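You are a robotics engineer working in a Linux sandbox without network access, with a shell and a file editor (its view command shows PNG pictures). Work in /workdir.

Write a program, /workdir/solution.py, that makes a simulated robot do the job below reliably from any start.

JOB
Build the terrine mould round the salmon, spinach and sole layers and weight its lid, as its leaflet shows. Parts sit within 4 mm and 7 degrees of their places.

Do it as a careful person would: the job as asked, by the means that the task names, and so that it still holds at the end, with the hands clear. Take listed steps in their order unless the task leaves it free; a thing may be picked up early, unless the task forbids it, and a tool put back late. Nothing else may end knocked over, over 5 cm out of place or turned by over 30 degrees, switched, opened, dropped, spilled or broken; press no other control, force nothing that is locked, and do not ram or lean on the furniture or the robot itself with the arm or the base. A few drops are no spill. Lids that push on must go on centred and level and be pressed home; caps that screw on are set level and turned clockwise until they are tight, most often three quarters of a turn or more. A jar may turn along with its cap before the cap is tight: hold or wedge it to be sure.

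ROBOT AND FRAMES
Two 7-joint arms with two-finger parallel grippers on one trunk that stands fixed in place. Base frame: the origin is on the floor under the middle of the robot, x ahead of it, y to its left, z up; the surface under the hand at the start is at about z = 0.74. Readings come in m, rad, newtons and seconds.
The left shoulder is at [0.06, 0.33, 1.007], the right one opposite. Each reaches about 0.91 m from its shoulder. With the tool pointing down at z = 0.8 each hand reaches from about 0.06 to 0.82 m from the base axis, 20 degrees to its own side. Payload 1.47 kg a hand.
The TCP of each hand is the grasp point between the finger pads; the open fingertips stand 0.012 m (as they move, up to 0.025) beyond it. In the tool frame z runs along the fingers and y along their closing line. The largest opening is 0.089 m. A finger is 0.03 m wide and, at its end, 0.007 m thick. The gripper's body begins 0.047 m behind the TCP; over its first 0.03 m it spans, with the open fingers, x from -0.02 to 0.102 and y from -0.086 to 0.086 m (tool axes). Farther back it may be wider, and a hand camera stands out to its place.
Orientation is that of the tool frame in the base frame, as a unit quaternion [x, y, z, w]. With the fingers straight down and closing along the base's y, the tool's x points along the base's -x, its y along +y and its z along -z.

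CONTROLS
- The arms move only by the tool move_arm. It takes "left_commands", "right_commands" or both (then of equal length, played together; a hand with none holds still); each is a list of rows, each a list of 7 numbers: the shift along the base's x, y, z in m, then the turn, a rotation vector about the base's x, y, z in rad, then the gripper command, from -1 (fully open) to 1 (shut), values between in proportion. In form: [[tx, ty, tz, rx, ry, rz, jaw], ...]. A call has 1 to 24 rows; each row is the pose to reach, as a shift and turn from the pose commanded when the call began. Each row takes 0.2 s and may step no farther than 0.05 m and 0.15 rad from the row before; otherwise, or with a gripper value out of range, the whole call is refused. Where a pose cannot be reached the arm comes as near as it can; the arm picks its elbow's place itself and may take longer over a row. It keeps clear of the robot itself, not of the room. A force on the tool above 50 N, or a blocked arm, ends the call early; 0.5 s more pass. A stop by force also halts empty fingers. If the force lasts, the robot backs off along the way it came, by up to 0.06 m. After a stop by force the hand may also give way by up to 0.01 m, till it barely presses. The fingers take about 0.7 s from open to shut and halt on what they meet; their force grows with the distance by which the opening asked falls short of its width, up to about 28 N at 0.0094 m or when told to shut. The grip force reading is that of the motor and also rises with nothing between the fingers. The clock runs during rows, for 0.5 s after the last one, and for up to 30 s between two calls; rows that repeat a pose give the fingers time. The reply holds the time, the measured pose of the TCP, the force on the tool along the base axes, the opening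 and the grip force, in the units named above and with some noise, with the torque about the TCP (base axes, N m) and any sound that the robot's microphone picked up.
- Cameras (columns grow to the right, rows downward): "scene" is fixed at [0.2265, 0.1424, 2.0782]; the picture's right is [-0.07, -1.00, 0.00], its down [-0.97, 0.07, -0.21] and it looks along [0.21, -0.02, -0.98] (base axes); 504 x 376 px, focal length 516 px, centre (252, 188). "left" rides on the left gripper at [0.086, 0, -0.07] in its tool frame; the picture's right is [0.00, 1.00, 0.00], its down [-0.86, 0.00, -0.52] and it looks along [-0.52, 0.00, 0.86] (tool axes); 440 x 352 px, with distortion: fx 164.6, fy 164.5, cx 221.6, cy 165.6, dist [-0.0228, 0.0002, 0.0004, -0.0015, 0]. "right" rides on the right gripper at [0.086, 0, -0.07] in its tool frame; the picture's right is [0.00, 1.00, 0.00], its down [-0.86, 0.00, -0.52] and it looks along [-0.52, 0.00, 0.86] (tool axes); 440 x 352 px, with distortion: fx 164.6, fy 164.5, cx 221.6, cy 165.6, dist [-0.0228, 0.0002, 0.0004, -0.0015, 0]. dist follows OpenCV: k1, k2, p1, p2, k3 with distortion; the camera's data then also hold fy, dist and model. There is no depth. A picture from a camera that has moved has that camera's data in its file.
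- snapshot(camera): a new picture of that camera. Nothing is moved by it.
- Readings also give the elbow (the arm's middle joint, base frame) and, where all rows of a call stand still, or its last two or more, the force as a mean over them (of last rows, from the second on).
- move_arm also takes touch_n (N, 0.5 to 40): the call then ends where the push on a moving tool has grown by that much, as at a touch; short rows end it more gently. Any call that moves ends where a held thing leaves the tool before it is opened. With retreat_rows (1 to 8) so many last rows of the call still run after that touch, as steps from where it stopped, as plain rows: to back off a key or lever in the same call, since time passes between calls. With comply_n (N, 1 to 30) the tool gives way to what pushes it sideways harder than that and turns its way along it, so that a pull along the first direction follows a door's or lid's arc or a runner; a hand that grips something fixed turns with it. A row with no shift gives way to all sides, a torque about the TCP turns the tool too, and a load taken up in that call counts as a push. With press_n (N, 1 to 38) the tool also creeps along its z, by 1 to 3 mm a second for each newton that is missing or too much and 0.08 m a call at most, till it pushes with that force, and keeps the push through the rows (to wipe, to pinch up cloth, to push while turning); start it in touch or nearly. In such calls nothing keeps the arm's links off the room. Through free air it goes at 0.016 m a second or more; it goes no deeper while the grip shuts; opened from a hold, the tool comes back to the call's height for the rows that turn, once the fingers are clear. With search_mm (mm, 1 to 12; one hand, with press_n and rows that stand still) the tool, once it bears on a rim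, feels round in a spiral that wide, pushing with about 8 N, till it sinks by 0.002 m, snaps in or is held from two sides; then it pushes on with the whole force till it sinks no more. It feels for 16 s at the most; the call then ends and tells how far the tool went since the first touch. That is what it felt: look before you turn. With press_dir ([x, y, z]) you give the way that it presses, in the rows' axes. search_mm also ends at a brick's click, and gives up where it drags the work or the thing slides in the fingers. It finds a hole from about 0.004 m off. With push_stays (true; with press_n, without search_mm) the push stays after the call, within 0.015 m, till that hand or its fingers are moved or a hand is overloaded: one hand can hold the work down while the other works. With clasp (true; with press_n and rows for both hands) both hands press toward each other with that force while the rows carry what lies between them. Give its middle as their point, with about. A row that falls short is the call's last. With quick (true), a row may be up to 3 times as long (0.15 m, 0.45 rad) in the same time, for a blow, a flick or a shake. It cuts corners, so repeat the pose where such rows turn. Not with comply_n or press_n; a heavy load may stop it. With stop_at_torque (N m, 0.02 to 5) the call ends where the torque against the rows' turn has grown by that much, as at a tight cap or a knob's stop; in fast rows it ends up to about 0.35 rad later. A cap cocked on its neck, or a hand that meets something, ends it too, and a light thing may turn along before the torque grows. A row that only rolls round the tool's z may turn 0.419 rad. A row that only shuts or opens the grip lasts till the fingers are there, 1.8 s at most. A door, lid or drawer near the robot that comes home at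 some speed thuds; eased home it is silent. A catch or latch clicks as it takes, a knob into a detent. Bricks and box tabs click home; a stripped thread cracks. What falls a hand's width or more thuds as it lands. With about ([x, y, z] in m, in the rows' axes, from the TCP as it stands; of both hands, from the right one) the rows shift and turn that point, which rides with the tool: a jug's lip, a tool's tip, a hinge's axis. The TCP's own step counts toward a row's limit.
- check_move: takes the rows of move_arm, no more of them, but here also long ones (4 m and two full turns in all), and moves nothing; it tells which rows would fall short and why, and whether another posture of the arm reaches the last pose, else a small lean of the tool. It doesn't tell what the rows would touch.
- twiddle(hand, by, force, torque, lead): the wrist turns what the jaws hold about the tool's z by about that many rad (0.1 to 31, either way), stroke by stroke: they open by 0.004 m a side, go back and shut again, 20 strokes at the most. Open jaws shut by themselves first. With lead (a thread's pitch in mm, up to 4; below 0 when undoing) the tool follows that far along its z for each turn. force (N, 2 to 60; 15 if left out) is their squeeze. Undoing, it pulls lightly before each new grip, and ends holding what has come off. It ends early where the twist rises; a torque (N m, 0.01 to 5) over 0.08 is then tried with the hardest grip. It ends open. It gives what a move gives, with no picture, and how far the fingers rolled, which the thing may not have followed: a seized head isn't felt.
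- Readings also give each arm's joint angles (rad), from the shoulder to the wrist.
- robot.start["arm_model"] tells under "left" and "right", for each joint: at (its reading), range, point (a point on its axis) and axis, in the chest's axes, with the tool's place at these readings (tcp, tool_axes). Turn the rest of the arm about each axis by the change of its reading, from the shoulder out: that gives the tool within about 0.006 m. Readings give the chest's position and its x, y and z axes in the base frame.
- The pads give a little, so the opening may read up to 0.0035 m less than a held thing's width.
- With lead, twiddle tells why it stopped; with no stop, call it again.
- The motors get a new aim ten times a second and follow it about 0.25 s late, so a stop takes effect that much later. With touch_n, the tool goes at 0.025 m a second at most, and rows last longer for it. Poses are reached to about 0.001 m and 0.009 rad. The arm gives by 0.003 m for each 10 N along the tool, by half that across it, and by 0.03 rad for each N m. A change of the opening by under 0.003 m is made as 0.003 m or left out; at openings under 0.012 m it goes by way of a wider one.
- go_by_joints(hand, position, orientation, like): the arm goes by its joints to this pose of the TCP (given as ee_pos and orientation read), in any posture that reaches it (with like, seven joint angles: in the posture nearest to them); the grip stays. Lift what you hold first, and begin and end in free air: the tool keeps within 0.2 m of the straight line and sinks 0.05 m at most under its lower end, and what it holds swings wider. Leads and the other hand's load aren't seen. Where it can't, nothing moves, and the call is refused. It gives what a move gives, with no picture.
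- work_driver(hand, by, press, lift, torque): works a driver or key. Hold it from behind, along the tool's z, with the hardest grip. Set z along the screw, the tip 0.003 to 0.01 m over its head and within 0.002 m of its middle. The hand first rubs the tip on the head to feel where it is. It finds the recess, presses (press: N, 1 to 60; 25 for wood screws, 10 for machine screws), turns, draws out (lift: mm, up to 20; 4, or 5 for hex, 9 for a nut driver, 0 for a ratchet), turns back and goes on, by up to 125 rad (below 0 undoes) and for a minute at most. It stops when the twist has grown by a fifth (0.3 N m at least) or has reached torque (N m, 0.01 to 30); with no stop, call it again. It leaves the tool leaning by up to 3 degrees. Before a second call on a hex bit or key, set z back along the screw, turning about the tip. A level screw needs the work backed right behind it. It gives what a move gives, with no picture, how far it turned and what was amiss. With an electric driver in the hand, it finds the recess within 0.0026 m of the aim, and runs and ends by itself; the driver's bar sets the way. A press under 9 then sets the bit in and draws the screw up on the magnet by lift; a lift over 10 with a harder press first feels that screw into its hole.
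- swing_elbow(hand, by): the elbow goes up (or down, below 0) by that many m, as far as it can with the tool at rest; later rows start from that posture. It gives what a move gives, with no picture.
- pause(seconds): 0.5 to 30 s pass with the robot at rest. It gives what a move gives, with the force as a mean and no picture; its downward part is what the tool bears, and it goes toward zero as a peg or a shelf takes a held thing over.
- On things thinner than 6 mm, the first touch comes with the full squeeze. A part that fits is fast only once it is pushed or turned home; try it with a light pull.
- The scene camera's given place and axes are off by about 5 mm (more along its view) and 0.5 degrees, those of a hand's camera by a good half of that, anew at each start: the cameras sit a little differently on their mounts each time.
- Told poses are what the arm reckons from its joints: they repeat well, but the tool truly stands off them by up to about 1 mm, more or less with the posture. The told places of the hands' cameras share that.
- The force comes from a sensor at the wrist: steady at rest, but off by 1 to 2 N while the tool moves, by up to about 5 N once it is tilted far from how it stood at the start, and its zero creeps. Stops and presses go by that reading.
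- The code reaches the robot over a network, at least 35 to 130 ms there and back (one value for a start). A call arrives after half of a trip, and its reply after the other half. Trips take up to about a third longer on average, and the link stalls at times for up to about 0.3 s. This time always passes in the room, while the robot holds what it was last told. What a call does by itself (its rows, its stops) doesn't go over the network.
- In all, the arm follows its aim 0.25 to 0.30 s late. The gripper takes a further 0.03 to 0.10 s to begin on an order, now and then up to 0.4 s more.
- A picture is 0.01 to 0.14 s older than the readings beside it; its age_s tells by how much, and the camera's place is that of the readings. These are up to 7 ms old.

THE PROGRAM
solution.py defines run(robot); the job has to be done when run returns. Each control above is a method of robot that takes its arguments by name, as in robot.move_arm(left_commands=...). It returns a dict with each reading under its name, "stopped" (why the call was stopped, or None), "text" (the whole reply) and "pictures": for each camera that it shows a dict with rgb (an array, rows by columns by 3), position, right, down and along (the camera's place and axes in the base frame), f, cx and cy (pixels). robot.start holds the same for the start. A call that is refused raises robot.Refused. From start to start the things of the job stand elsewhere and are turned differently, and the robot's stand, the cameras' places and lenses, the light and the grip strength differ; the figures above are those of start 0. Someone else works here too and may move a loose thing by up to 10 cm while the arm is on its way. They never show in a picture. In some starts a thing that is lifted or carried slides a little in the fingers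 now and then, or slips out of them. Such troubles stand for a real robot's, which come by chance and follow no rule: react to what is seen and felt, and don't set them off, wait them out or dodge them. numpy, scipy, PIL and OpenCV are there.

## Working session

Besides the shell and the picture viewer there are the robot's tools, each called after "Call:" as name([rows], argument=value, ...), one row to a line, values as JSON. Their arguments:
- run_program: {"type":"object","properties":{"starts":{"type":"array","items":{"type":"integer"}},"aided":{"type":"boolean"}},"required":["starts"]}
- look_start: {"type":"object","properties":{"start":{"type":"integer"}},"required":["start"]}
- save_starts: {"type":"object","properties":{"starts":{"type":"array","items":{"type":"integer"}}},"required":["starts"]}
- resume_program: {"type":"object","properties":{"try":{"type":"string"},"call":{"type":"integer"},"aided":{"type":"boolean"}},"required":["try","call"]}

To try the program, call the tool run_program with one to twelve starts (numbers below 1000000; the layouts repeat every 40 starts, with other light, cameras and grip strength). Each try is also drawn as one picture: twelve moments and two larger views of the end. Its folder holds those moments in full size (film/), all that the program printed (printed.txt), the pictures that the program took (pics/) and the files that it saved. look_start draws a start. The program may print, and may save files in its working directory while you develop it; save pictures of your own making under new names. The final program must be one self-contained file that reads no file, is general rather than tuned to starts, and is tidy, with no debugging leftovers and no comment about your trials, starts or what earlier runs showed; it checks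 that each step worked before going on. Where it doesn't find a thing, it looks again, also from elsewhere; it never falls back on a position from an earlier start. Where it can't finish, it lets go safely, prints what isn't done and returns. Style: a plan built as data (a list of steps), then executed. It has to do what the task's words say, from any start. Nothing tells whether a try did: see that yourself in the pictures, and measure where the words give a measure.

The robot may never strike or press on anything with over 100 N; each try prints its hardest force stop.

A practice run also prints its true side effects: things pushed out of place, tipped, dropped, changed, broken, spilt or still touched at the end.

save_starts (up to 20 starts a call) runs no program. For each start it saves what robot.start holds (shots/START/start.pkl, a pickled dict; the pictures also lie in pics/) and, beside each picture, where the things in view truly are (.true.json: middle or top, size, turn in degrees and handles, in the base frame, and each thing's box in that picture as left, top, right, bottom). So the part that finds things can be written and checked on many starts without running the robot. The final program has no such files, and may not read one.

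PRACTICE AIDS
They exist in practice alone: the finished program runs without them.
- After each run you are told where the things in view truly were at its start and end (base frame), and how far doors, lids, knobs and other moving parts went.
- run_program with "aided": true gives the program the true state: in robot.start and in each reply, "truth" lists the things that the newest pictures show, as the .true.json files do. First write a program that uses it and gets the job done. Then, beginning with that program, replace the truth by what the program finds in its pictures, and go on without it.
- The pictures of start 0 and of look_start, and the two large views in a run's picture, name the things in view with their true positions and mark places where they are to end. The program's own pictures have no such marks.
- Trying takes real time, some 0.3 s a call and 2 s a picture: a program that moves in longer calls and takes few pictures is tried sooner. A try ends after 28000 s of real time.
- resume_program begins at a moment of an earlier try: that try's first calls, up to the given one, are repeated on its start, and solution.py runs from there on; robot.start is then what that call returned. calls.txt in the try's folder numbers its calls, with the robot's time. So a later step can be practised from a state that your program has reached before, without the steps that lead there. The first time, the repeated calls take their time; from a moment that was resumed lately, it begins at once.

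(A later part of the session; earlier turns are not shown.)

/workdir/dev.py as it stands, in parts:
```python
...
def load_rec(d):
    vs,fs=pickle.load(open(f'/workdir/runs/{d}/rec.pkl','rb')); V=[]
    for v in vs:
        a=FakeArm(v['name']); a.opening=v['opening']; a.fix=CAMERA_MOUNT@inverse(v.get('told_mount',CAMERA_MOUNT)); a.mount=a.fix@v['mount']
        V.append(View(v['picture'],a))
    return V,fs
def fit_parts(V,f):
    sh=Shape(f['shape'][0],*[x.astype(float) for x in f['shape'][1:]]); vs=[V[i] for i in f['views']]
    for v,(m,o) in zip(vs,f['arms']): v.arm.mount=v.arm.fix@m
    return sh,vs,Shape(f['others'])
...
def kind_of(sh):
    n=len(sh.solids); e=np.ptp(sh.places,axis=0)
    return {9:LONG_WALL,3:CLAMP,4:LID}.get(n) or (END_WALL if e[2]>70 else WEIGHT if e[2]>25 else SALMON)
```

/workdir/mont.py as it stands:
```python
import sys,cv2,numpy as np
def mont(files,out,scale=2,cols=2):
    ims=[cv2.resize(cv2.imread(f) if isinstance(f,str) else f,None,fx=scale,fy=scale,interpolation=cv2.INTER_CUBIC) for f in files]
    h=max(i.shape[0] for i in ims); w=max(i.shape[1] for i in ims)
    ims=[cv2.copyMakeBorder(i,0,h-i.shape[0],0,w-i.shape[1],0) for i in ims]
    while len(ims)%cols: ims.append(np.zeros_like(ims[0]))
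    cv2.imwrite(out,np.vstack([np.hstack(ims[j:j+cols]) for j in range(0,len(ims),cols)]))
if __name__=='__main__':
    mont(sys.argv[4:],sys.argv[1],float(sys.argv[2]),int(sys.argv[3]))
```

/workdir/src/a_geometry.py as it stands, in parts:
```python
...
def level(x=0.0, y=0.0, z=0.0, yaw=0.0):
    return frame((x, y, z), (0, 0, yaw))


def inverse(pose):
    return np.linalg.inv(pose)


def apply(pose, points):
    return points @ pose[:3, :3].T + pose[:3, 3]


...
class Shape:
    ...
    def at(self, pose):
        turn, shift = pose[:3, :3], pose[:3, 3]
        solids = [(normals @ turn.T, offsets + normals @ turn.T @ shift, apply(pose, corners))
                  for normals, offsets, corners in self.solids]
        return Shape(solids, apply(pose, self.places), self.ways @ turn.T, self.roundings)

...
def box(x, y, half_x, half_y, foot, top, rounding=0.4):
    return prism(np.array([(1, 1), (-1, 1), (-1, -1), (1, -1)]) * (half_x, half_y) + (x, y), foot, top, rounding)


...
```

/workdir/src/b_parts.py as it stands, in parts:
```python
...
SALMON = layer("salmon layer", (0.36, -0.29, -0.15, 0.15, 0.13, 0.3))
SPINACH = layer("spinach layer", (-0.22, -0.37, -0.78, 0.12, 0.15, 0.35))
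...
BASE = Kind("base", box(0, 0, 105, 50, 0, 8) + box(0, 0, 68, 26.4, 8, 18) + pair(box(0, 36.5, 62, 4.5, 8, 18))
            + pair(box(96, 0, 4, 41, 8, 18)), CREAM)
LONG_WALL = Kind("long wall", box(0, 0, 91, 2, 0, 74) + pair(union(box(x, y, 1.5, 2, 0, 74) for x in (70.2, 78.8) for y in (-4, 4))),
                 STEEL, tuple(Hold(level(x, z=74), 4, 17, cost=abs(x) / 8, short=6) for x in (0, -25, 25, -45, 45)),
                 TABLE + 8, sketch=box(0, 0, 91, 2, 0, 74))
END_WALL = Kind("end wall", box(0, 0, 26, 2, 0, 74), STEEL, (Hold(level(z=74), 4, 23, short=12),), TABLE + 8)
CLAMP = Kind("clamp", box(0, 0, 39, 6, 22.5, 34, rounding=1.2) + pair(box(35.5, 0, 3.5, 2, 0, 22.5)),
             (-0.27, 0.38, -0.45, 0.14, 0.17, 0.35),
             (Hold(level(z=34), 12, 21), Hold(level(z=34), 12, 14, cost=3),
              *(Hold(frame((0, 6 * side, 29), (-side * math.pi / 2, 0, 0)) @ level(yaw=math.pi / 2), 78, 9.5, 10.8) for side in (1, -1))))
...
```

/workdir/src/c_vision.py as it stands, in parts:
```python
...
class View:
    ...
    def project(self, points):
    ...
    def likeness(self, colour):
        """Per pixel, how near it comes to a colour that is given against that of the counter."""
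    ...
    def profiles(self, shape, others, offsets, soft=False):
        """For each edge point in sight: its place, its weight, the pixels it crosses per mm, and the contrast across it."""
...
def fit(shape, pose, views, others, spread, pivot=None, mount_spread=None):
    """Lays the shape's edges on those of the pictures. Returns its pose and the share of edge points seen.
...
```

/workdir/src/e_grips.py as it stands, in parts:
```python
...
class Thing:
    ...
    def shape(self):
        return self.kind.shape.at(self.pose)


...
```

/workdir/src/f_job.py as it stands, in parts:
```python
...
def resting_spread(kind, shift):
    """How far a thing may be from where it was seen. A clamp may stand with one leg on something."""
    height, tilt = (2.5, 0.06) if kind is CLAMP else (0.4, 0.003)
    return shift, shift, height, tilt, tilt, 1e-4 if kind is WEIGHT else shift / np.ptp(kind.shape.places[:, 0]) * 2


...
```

View /workdir/v/a.png

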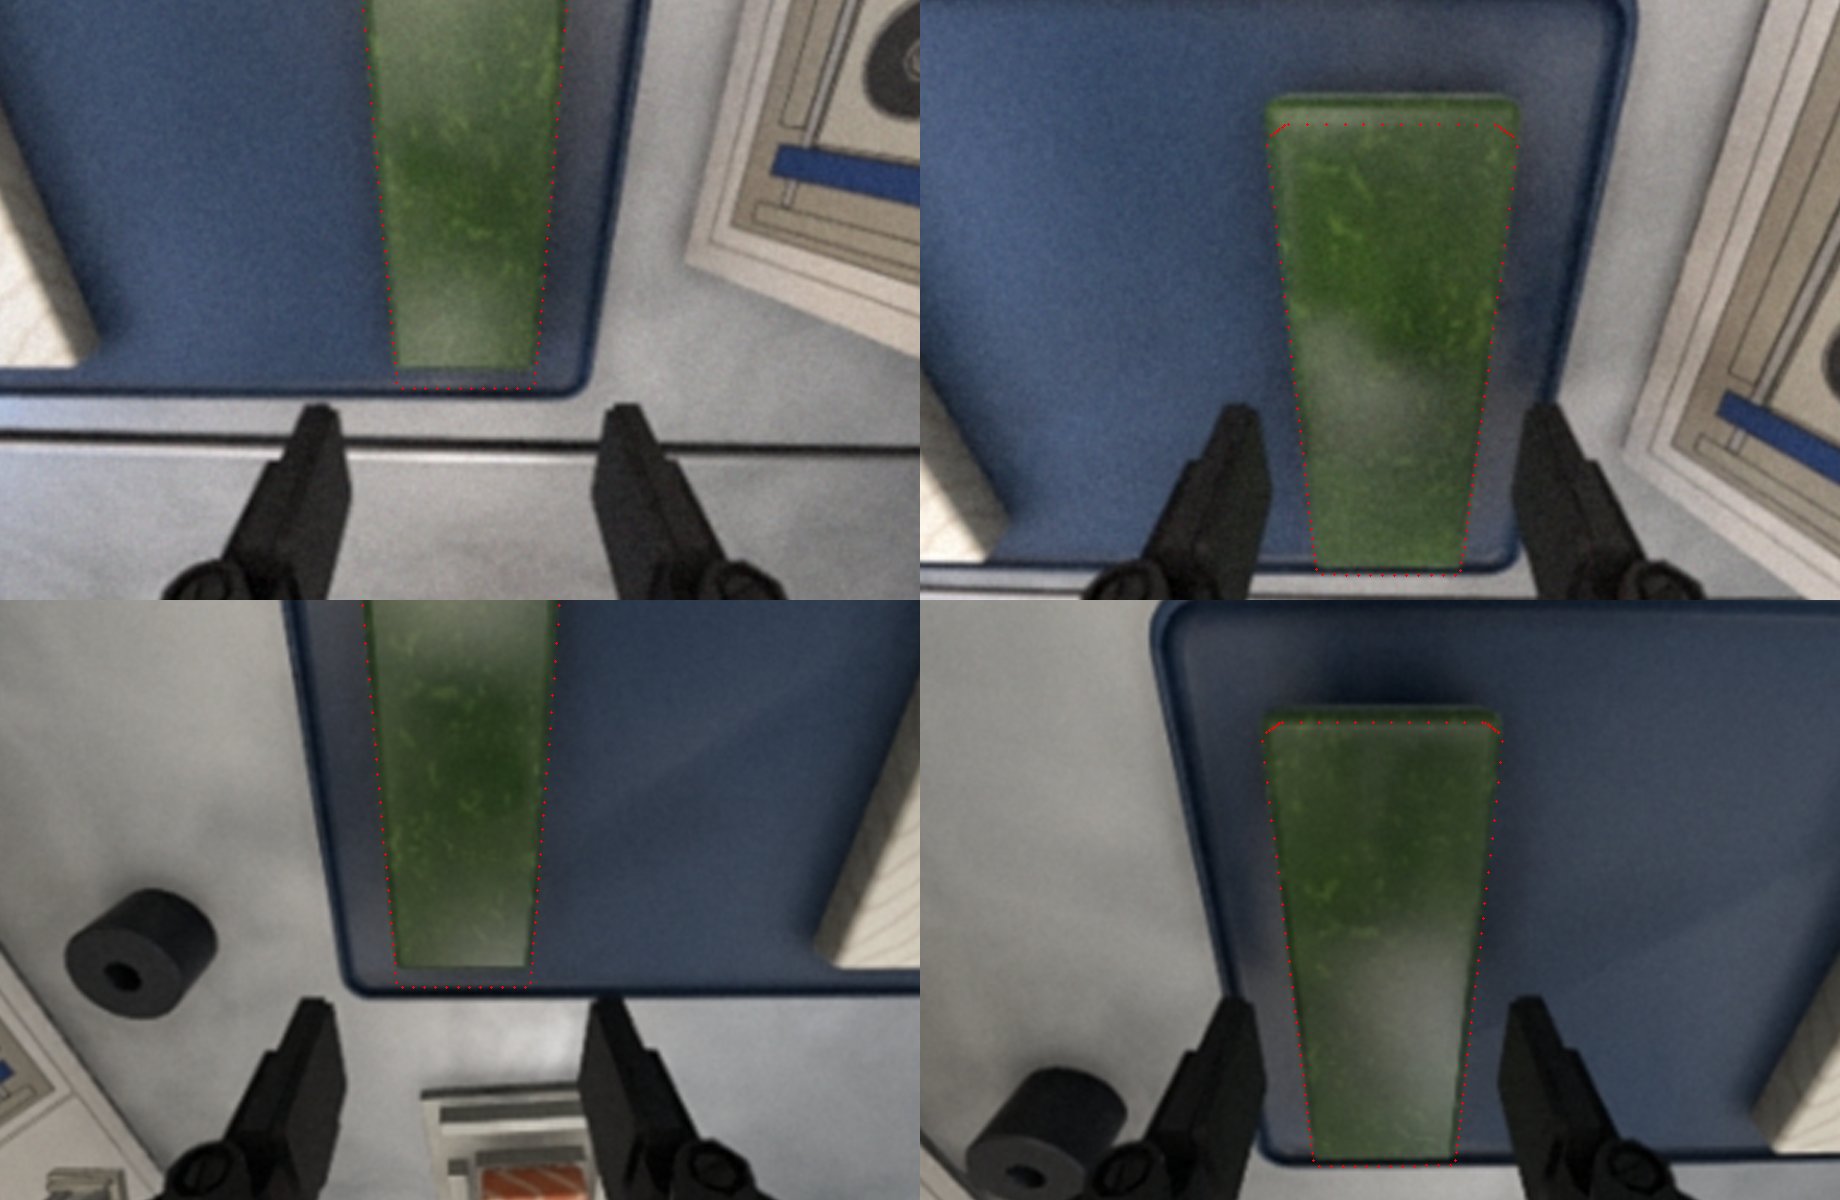

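```bash
cd /workdir && cat > q2.py <<'E'
from dev import *
run=sys.argv[1]
V,F=load_rec(run)
ks=[i for i,f in enumerate(F) if f['who']=='inspect']
print([(i,F[i]['views']) for i in ks])
ims=[]
for j in map(int,sys.argv[2:]):
    v=V[F[ks[j]]['views'][1]]
    im=cv2.resize(np.clip(v.image[:230,70:370,::-1],0,255).astype(np.uint8),None,fx=3,fy=3,interpolation=cv2.INTER_CUBIC); ims.append(im)
cv2.imwrite('v/a.png',np.vstack([np.hstack(ims[:2]),np.hstack(ims[2:])]))
E
python3 q2.py 015_start4 1 2 3 4
```

```text
[(19, [17, 18]), (27, [24, 25]), (35, [31, 32]), (44, [39, 40]), (58, [52, 53]), (70, [59, 60]), (82, [66, 67])]
```

View /workdir/v/a.png

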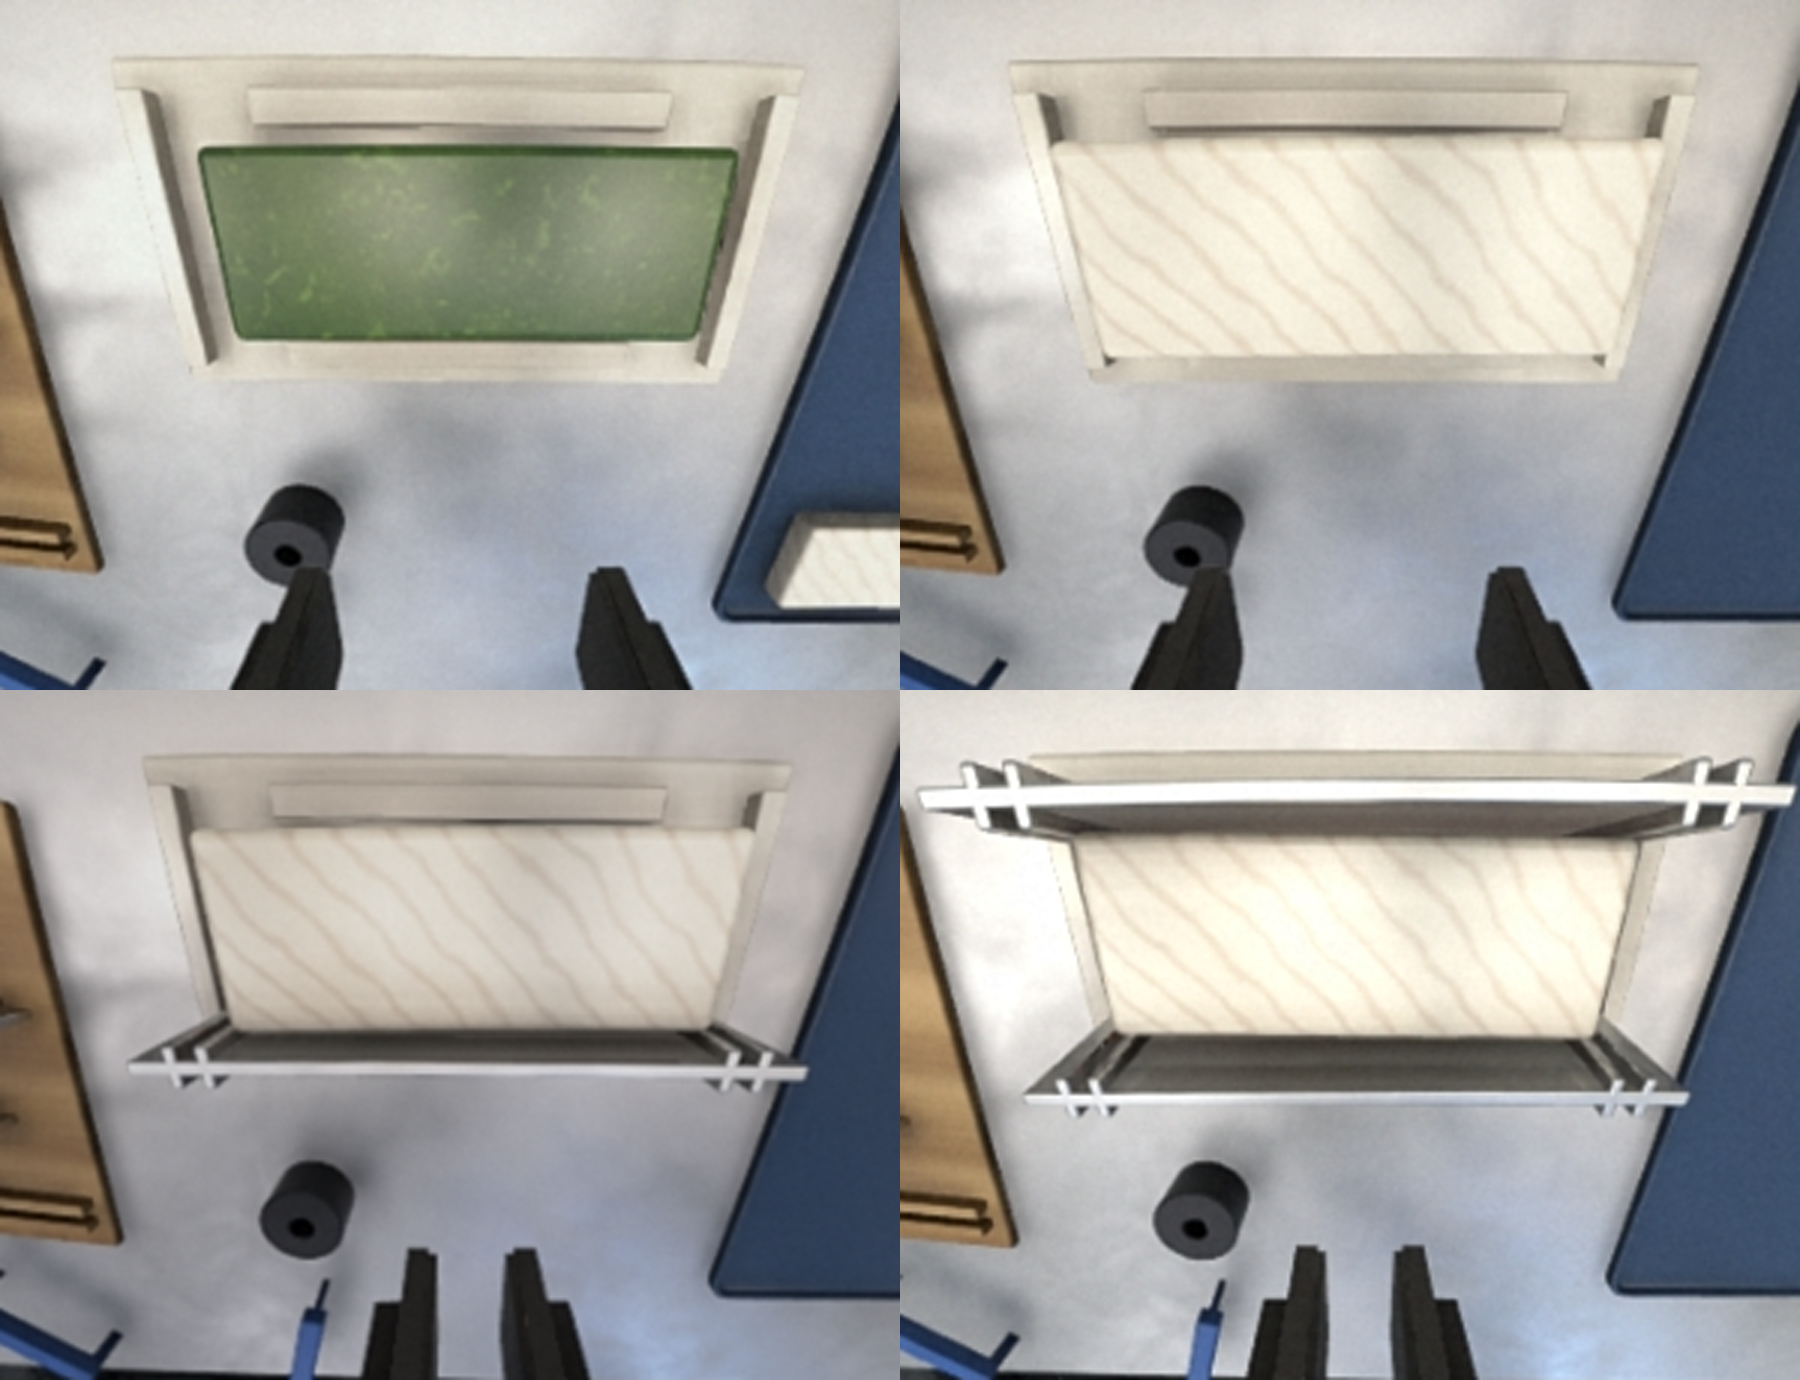

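```bash
cd /workdir && cat > q3.py <<'E'
from dev import *
for run in sys.argv[1:]:
    V,F=load_rec(run); print(run)
    for i,f in enumerate(F):
        if f['who']!='inspect': continue
        sh,vs,oth=fit_parts(V,f)
        k=kind_of(sh)
        base=F[i-1]['result'][0]
        n=len(F[i-1]['shape'][0])
        if k not in (LONG_WALL,END_WALL,CLAMP): continue
        out=[]
        for s in (1,-1):
            stack=box(0,0,68,24,18,69).at(base)+BASE.shape.at(base)
            p,sh_=fit(LONG_WALL.shape,base@level(0,29.1*s,8),vs,stack,(0.7,0.6,0.3,0.03,0.002,0.005))
            e=inverse(base)@p
            tops=apply(e,np.array([[74.5,0,74],[-74.5,0,74],[74.5,0,0],[-74.5,0,0]]))
            out.append('x %.1f z %.1f top %s foot %s sh %.2f'%(e[0,3],e[2,3]-8,(tops[:2,1]-29.1*s).round(1),(tops[2:,1]-29.1*s).round(1),sh_))
        print(' ',k.name,' | '.join(out))
E
python3 q3.py 014_start0 015_start9 015_start2 015_start4 015_start6 015_start3
```

```text
014_start0
015_start9
  long wall x 0.1 z 0.4 top [-0.7 -0.5] foot [-1.4 -1.2] sh 0.78 | x 0.1 z -0.1 top [3.7 3.6] foot [0.3 0.2] sh 0.21
  long wall x 0.0 z 0.1 top [-0.2 -0.2] foot [0.1 0.1] sh 0.69 | x -0.5 z 0.1 top [-0.6 -0.8] foot [-0.5 -0.7] sh 0.73
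  end wall x 0.2 z 0.1 top [-0.2 -0.1] foot [0.1 0.2] sh 0.65 | x -0.3 z 0.1 top [-0.6 -0.7] foot [0.2 0.1] sh 0.76
  end wall x 0.2 z 0.2 top [ 0.  -0.3] foot [ 0.2 -0.1] sh 0.65 | x -0.2 z 0.1 top [-0.3  0. ] foot [0.2 0.5] sh 0.69
  clamp x -0.1 z 0.3 top [-0.2 -0.4] foot [-0.6 -0.8] sh 0.59 | x -0.5 z -0.1 top [-0.1 -0.1] foot [-0.2 -0.2] sh 0.50
  clamp x 0.3 z 0.2 top [ 0.3 -0.1] foot [-0.2 -0.6] sh 0.46 | x -0.0 z -0.3 top [-0.2 -0.5] foot [ 0.1 -0.3] sh 0.41
015_start2
  long wall x 0.2 z -0.3 top [-0.2 -0.5] foot [ 0.3 -0.1] sh 0.73 | x 0.2 z -0.0 top [3.7 3.6] foot [0.3 0.2] sh 0.14
  long wall x 0.3 z -0.2 top [-0.1 -0.5] foot [0.5 0.1] sh 0.70 | x -0.1 z -0.1 top [ 0.2 -0.3] foot [ 0.2 -0.3] sh 0.77
  end wall x 0.2 z -0.1 top [-0.  -0.2] foot [ 0.2 -0.1] sh 0.64 | x -0.5 z -0.1 top [0.2 0.2] foot [0.1 0.1] sh 0.67
  end wall x 0.2 z -0.2 top [-0.  -0.2] foot [0.6 0.5] sh 0.61 | x -0.2 z -0.0 top [ 0.3 -0.1] foot [ 0.3 -0.1] sh 0.64
  clamp x -0.2 z -0.0 top [0.2 0.5] foot [-0.1  0.2] sh 0.50 | x -0.3 z 0.1 top [-0.   0.5] foot [-0.2  0.4] sh 0.63
  clamp x -0.8 z -0.1 top [0.1 0.4] foot [0.3 0.7] sh 0.47 | x -0.8 z -0.1 top [0.4 0.2] foot [ 0.1 -0.1] sh 0.37
015_start4
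  long wall x 0.0 z -0.3 top [-0.5 -0.5] foot [-0.5 -0.5] sh 0.74 | x -0.7 z -0.1 top [-0.3 -0.3] foot [-0.1 -0.1] sh 0.13
  long wall x 0.5 z 0.1 top [6.8 6.7] foot [-0.  -0.1] sh 0.70 | x 0.4 z 0.1 top [-1.6 -2.3] foot [-1.6 -2.2] sh 0.77
  end wall x 0.3 z 0.3 top [6.8 6.5] foot [0.4 0.2] sh 0.66 | x 0.1 z 0.1 top [-1.7 -1.9] foot [-0.6 -0.9] sh 0.68
  end wall x 0.5 z 0.2 top [6.5 6.7] foot [0.6 0.9] sh 0.67 | x 0.4 z -0.0 top [-1.3 -1.8] foot [-0.1 -0.5] sh 0.59
015_start6
  long wall x -0.1 z -0.1 top [-0.  -0.5] foot [ 0.4 -0. ] sh 0.72 | x 0.1 z -0.0 top [5.  4.9] foot [0.5 0.3] sh 0.15
  long wall x -0.0 z -0.3 top [4.2 3.3] foot [ 0.4 -0.4] sh 0.75 | x -0.3 z -0.4 top [-1.1 -1.9] foot [-0.6 -1.4] sh 0.70
  end wall x 0.0 z -0.1 top [4.7 4. ] foot [ 0.7 -0. ] sh 0.70 | x -0.4 z -0.3 top [-0.6 -1.2] foot [ 0.1 -0.6] sh 0.72
  end wall x 0.0 z -0.4 top [5.2 4.6] foot [0.9 0.3] sh 0.67 | x -0.0 z -0.5 top [-0.2 -0.8] foot [ 0.4 -0.2] sh 0.72
015_start3
  long wall x -0.4 z -0.1 top [-1.2 -0.8] foot [-0.7 -0.3] sh 0.68 | x 0.5 z 0.0 top [4.8 4.8] foot [0.4 0.4] sh 0.21
  long wall x -0.3 z 0.2 top [6.8 6.7] foot [0.2 0.1] sh 0.72 | x -0.4 z -0.2 top [-1.4 -1.4] foot [-0.3 -0.3] sh 0.59
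  end wall x -0.7 z 0.0 top [7.2 6.3] foot [ 0.7 -0.1] sh 0.55 | x 0.0 z 0.2 top [-1.5 -2.2] foot [-0.6 -1.3] sh 0.67
  end wall x -0.5 z 0.2 top [7.6 6.4] foot [ 0.7 -0.5] sh 0.56 | x 0.1 z -0.1 top [-0.7 -1.9] foot [ 0.3 -1. ] sh 0.68
```

```bash
cd /workdir && cat > q4.py <<'E'
from dev import *
ims=[]
for run,idx in (('015_start1',(27,29,12,19)),('015_start3',(22,24,30,-1))):
    V,F=load_rec(run)
    insp=[i for i,f in enumerate(F) if f['who']=='inspect']
    sp=insp[2] if run.endswith('1') else insp[1]
    vs=[V[F[idx[1]]['views'][0]],V[F[idx[1]]['views'][1]],V[F[sp]['views'][0]],V[F[sp]['views'][1]]]
    ims.append(np.hstack([np.clip(v.image[:290,:,::-1],0,255) for v in vs]))
    ims.append(np.hstack([np.dstack([v.likeness(SPINACH.colour)[:290]*255]*3) for v in vs]))
cv2.imwrite('v/a.png',np.vstack(ims).astype(np.uint8))
E
python3 q4.py
```

```text
(no output)
```

View /workdir/v/a.png

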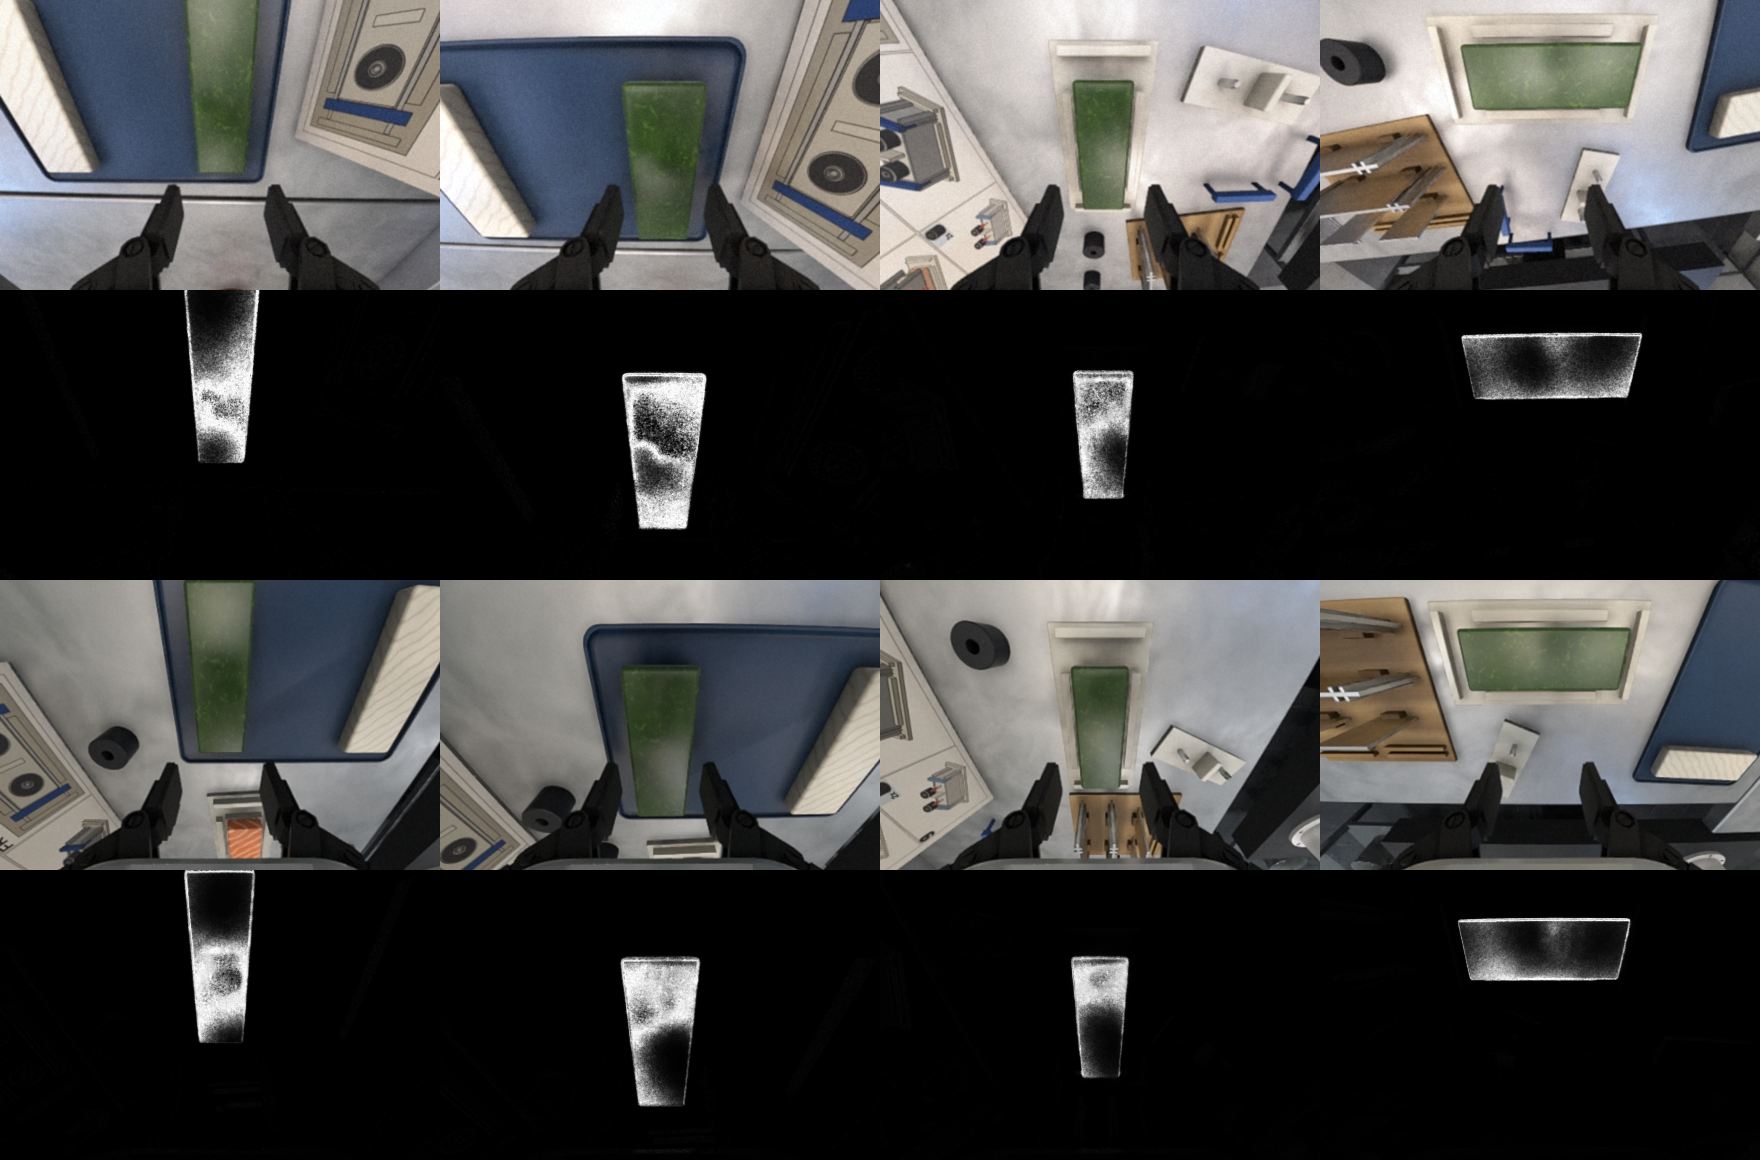

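```bash
cd /workdir && cat > q5.py <<'E'
from dev import *
rng=np.random.default_rng(0)
for run in ('015_start1','015_start3','015_start4','015_start6','015_start9','015_start2'):
    V,F=load_rec(run)
    for i,f in enumerate(F):
        if f['who']!='sight' or len(f['views'])!=2: continue
        sh,vs,oth=fit_parts(V,f)
        if kind_of(sh) is not SALMON: continue
        out=[]
        for d in (-7,-4,0,4,7):
            p,s=fit(sh,f['result'][0]@level(d),vs[1:],oth,resting_spread(SALMON,4))
            out.append('%.1f/%.2f'%((inverse(f['result'][0])@p)[0,3],s))
        print(run,i,f['result'][0][:3,3].round(1),' '.join(out))
E
python3 q5.py
```

```text
015_start1 13 [ 624.4 -372.4  743.9] 0.1/0.97 0.1/0.96 0.1/0.97 0.2/0.97 0.2/0.97
015_start1 21 [ 622.9 -114.4  757.2] -5.6/0.78 0.1/0.86 0.1/0.86 0.1/0.86 0.1/0.86
015_start1 29 [ 702.6 -377.2  743.5] 4.9/0.91 4.8/0.90 4.9/0.91 4.9/0.90 4.9/0.91
015_start1 37 [ 622.2 -118.3  774.5] 2.4/0.94 2.4/0.95 2.4/0.95 2.4/0.96 2.4/0.96
015_start1 45 [ 623.7 -112.5  774. ] 5.0/0.93 5.0/0.93 5.0/0.93 5.0/0.93 5.0/0.93
015_start3 16 [ 482.4 -154.9  744.1] 0.1/0.91 0.1/0.90 0.2/0.88 0.3/0.86 0.3/0.86
015_start3 24 [ 560.  -156.9  744.4] -3.7/0.79 -2.4/0.77 -2.3/0.77 -0.0/0.80 0.0/0.80
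015_start3 32 [ 404.6 -150.1  744.2] 0.0/0.97 0.0/0.97 0.0/0.97 0.1/0.97 0.1/0.97
015_start4 14 [ 610.5 -322.7  743.6] 0.1/0.97 0.2/0.97 0.2/0.97 0.2/0.97 0.2/0.97
015_start4 22 [ 688.3 -319.9  744. ] -1.2/0.88 -1.2/0.89 -1.1/0.89 -1.1/0.89 -1.1/0.89
015_start4 30 [ 532.5 -323.6  743.6] -0.0/1.00 -0.0/1.00 -0.0/1.00 0.0/1.00 0.0/1.00
015_start6 13 [ 496.3 -273.2  743.9] 0.2/0.94 0.3/0.94 0.3/0.94 0.3/0.95 0.4/0.94
015_start6 21 [575.6 -12.7 757.5] 0.3/0.86 0.3/0.85 0.3/0.86 0.4/0.86 0.4/0.86
015_start6 29 [574.9 -12.8 757.6] 0.5/0.87 0.6/0.87 0.6/0.87 0.6/0.87 0.6/0.87
015_start6 37 [ 574.2 -267.1  744.3] -1.2/0.64 -1.1/0.64 -1.0/0.63 3.0/0.60 3.0/0.60
015_start6 45 [ 418.6 -277.1  743.9] -0.0/1.00 0.0/1.00 0.0/1.00 0.0/1.00 0.0/1.00
015_start6 53 [575.2 -13.5 791.1] 0.0/0.76 0.0/0.77 0.1/0.77 0.1/0.77 0.1/0.78
015_start9 14 [ 544.4 -193.2  744.1] 0.1/0.95 0.1/0.95 0.1/0.95 0.1/0.95 0.1/0.95
015_start9 22 [ 622.4 -194.8  744.1] 0.1/0.75 0.1/0.75 0.1/0.75 0.1/0.75 0.1/0.75
015_start9 30 [ 466.5 -191.2  743.9] 0.0/0.99 0.0/0.99 0.1/0.99 0.0/0.99 0.1/0.99
015_start2 14 [ 626.1 -350.4  744. ] -0.0/0.94 0.0/0.94 0.0/0.95 0.0/0.95 0.0/0.95
015_start2 22 [ 703.8 -349.2  744.3] -1.4/0.81 -1.4/0.81 -1.3/0.81 -1.3/0.81 2.6/0.78
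015_start2 30 [692.9 -88.7 773.7] -0.9/0.77 -0.9/0.77 -0.9/0.76 -0.8/0.71 -0.8/0.70
015_start2 38 [694.4 -88.4 775.1] -0.4/0.95 -0.4/0.95 -0.4/0.95 1.5/0.81 1.5/0.81
015_start2 46 [691.7 -88.7 774.3] -1.3/0.75 -1.2/0.75 0.0/0.71 0.1/0.71 0.1/0.71
015_start2 54 [694.5 -88.4 774.5] -0.5/0.89 -0.4/0.89 -0.4/0.89 1.5/0.74 1.5/0.71
015_start2 62 [ 548.  -349.4  744. ] -21.9/0.39 -3.4/0.18 3.3/0.21 3.9/0.17 4.1/0.16
015_start2 67 [ 619.3 -352.5  744.3] 0.1/1.00 0.1/1.00 0.2/1.00 0.2/1.00 0.3/0.99
```

```bash
cd /workdir && cat > q6.py <<'E'
from dev import *
ims=[]
for run,i in (('015_start3',24),('015_start6',37),('015_start2',22),('015_start4',22),('015_start2',38),('015_start6',13)):
    V,F=load_rec(run); f=F[i]; sh,vs,oth=fit_parts(V,f); v=vs[1]; p=f['result'][0]
    ends=v.project(apply(p,np.array([[68,0,0],[-68,0,0]]))); s=1 if ends[0,1]<ends[1,1] else -1
    col=[]
    for pt in ([68*s,0,0],[-68*s,0,17]):
        u,w=v.project(apply(p,np.array([pt])))[0]; u0,w0=int(u)-5,int(w)-14
        im=cv2.resize(np.clip(v.image[w0:w0+32,u0:u0+50,::-1]*1.5,0,255).astype(np.uint8),None,fx=6,fy=6,interpolation=cv2.INTER_NEAREST)
        P,_,_,_=v.profiles(sh.at(p),oth,np.zeros(1),soft=True)
        for q in v.project(P): cv2.circle(im,tuple(int(a) for a in ((q-(u0,w0)+.5)*6-.5).round()),2,(0,0,255),-1)
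        col.append(im)
        if pt[2]==0: print(run,i,'\n',v.image[int(w)-8:int(w)+10,int(u)-10:int(u)+10].mean(1).round().astype(int).T, w-int(w)+8)
    ims.append(np.vstack(col))
cv2.imwrite('v/a.png',np.hstack(ims))
E
python3 q6.py
```

```text
015_start3 24 
 [[13 12 10 20 38 37 32 31 36 46 58 65 60 56 53 51 49 48]
 [20 18 17 27 46 46 43 44 47 56 67 73 69 65 63 61 60 60]
 [29 27 24 31 45 39 30 26 28 38 50 57 52 48 45 43 41 40]] 8.875730581135045
015_start6 37 
 [[25 24 22 20 18 16 17 22 26 31 32 33 36 42 52 64 72 74]
 [35 34 31 29 27 26 27 32 37 42 44 46 50 57 67 77 84 86]
 [51 49 46 43 40 37 36 37 38 39 38 34 34 38 47 58 65 67]] 8.879585278201233
015_start2 22 
 [[ 45  44  41  39  37  34  36  48  59  60  56  56  65  84 104 116 114 109]
 [ 55  53  50  48  45  43  46  57  69  72  70  73  83  99 117 127 126 121]
 [ 73  70  66  63  60  55  54  62  67  63  53  48  54  70  90 101  98  93]] 8.599760066680687
015_start4 22 
 [[ 34  32  29  28  29  27  26  31  37  40  36  38  46  57  81  96  87  84]
 [ 42  40  37  36  36  36  37  43  50  53  51  55  63  73  94 108  99  97]
 [ 55  53  50  48  48  46  43  44  47  45  36  33  37  47  69  84  76  73]] 8.387662657903803
015_start2 38 
 [[191 167 147 134 126 143 175 169 140 123 114  90  66  64  70  90 123 125]
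 [179 156 138 125 117 134 164 156 129 117 114  96  78  80  86 103 132 133]
 [166 144 126 113 105 120 148 138 111  99  94  72  48  46  51  71 104 105]] 8.010364311769536
015_start6 13 
 [[ 30  30  28  27  26  24  23  22  26  42  64  80  91 100 114 132 147 161]
 [ 38  36  35  33  32  30  27  25  24  31  44  54  61  66  74  86  96 106]
 [ 54  52  50  48  45  43  39  35  32  35  43  48  52  54  58  65  72  80]] 8.907208718260492
```

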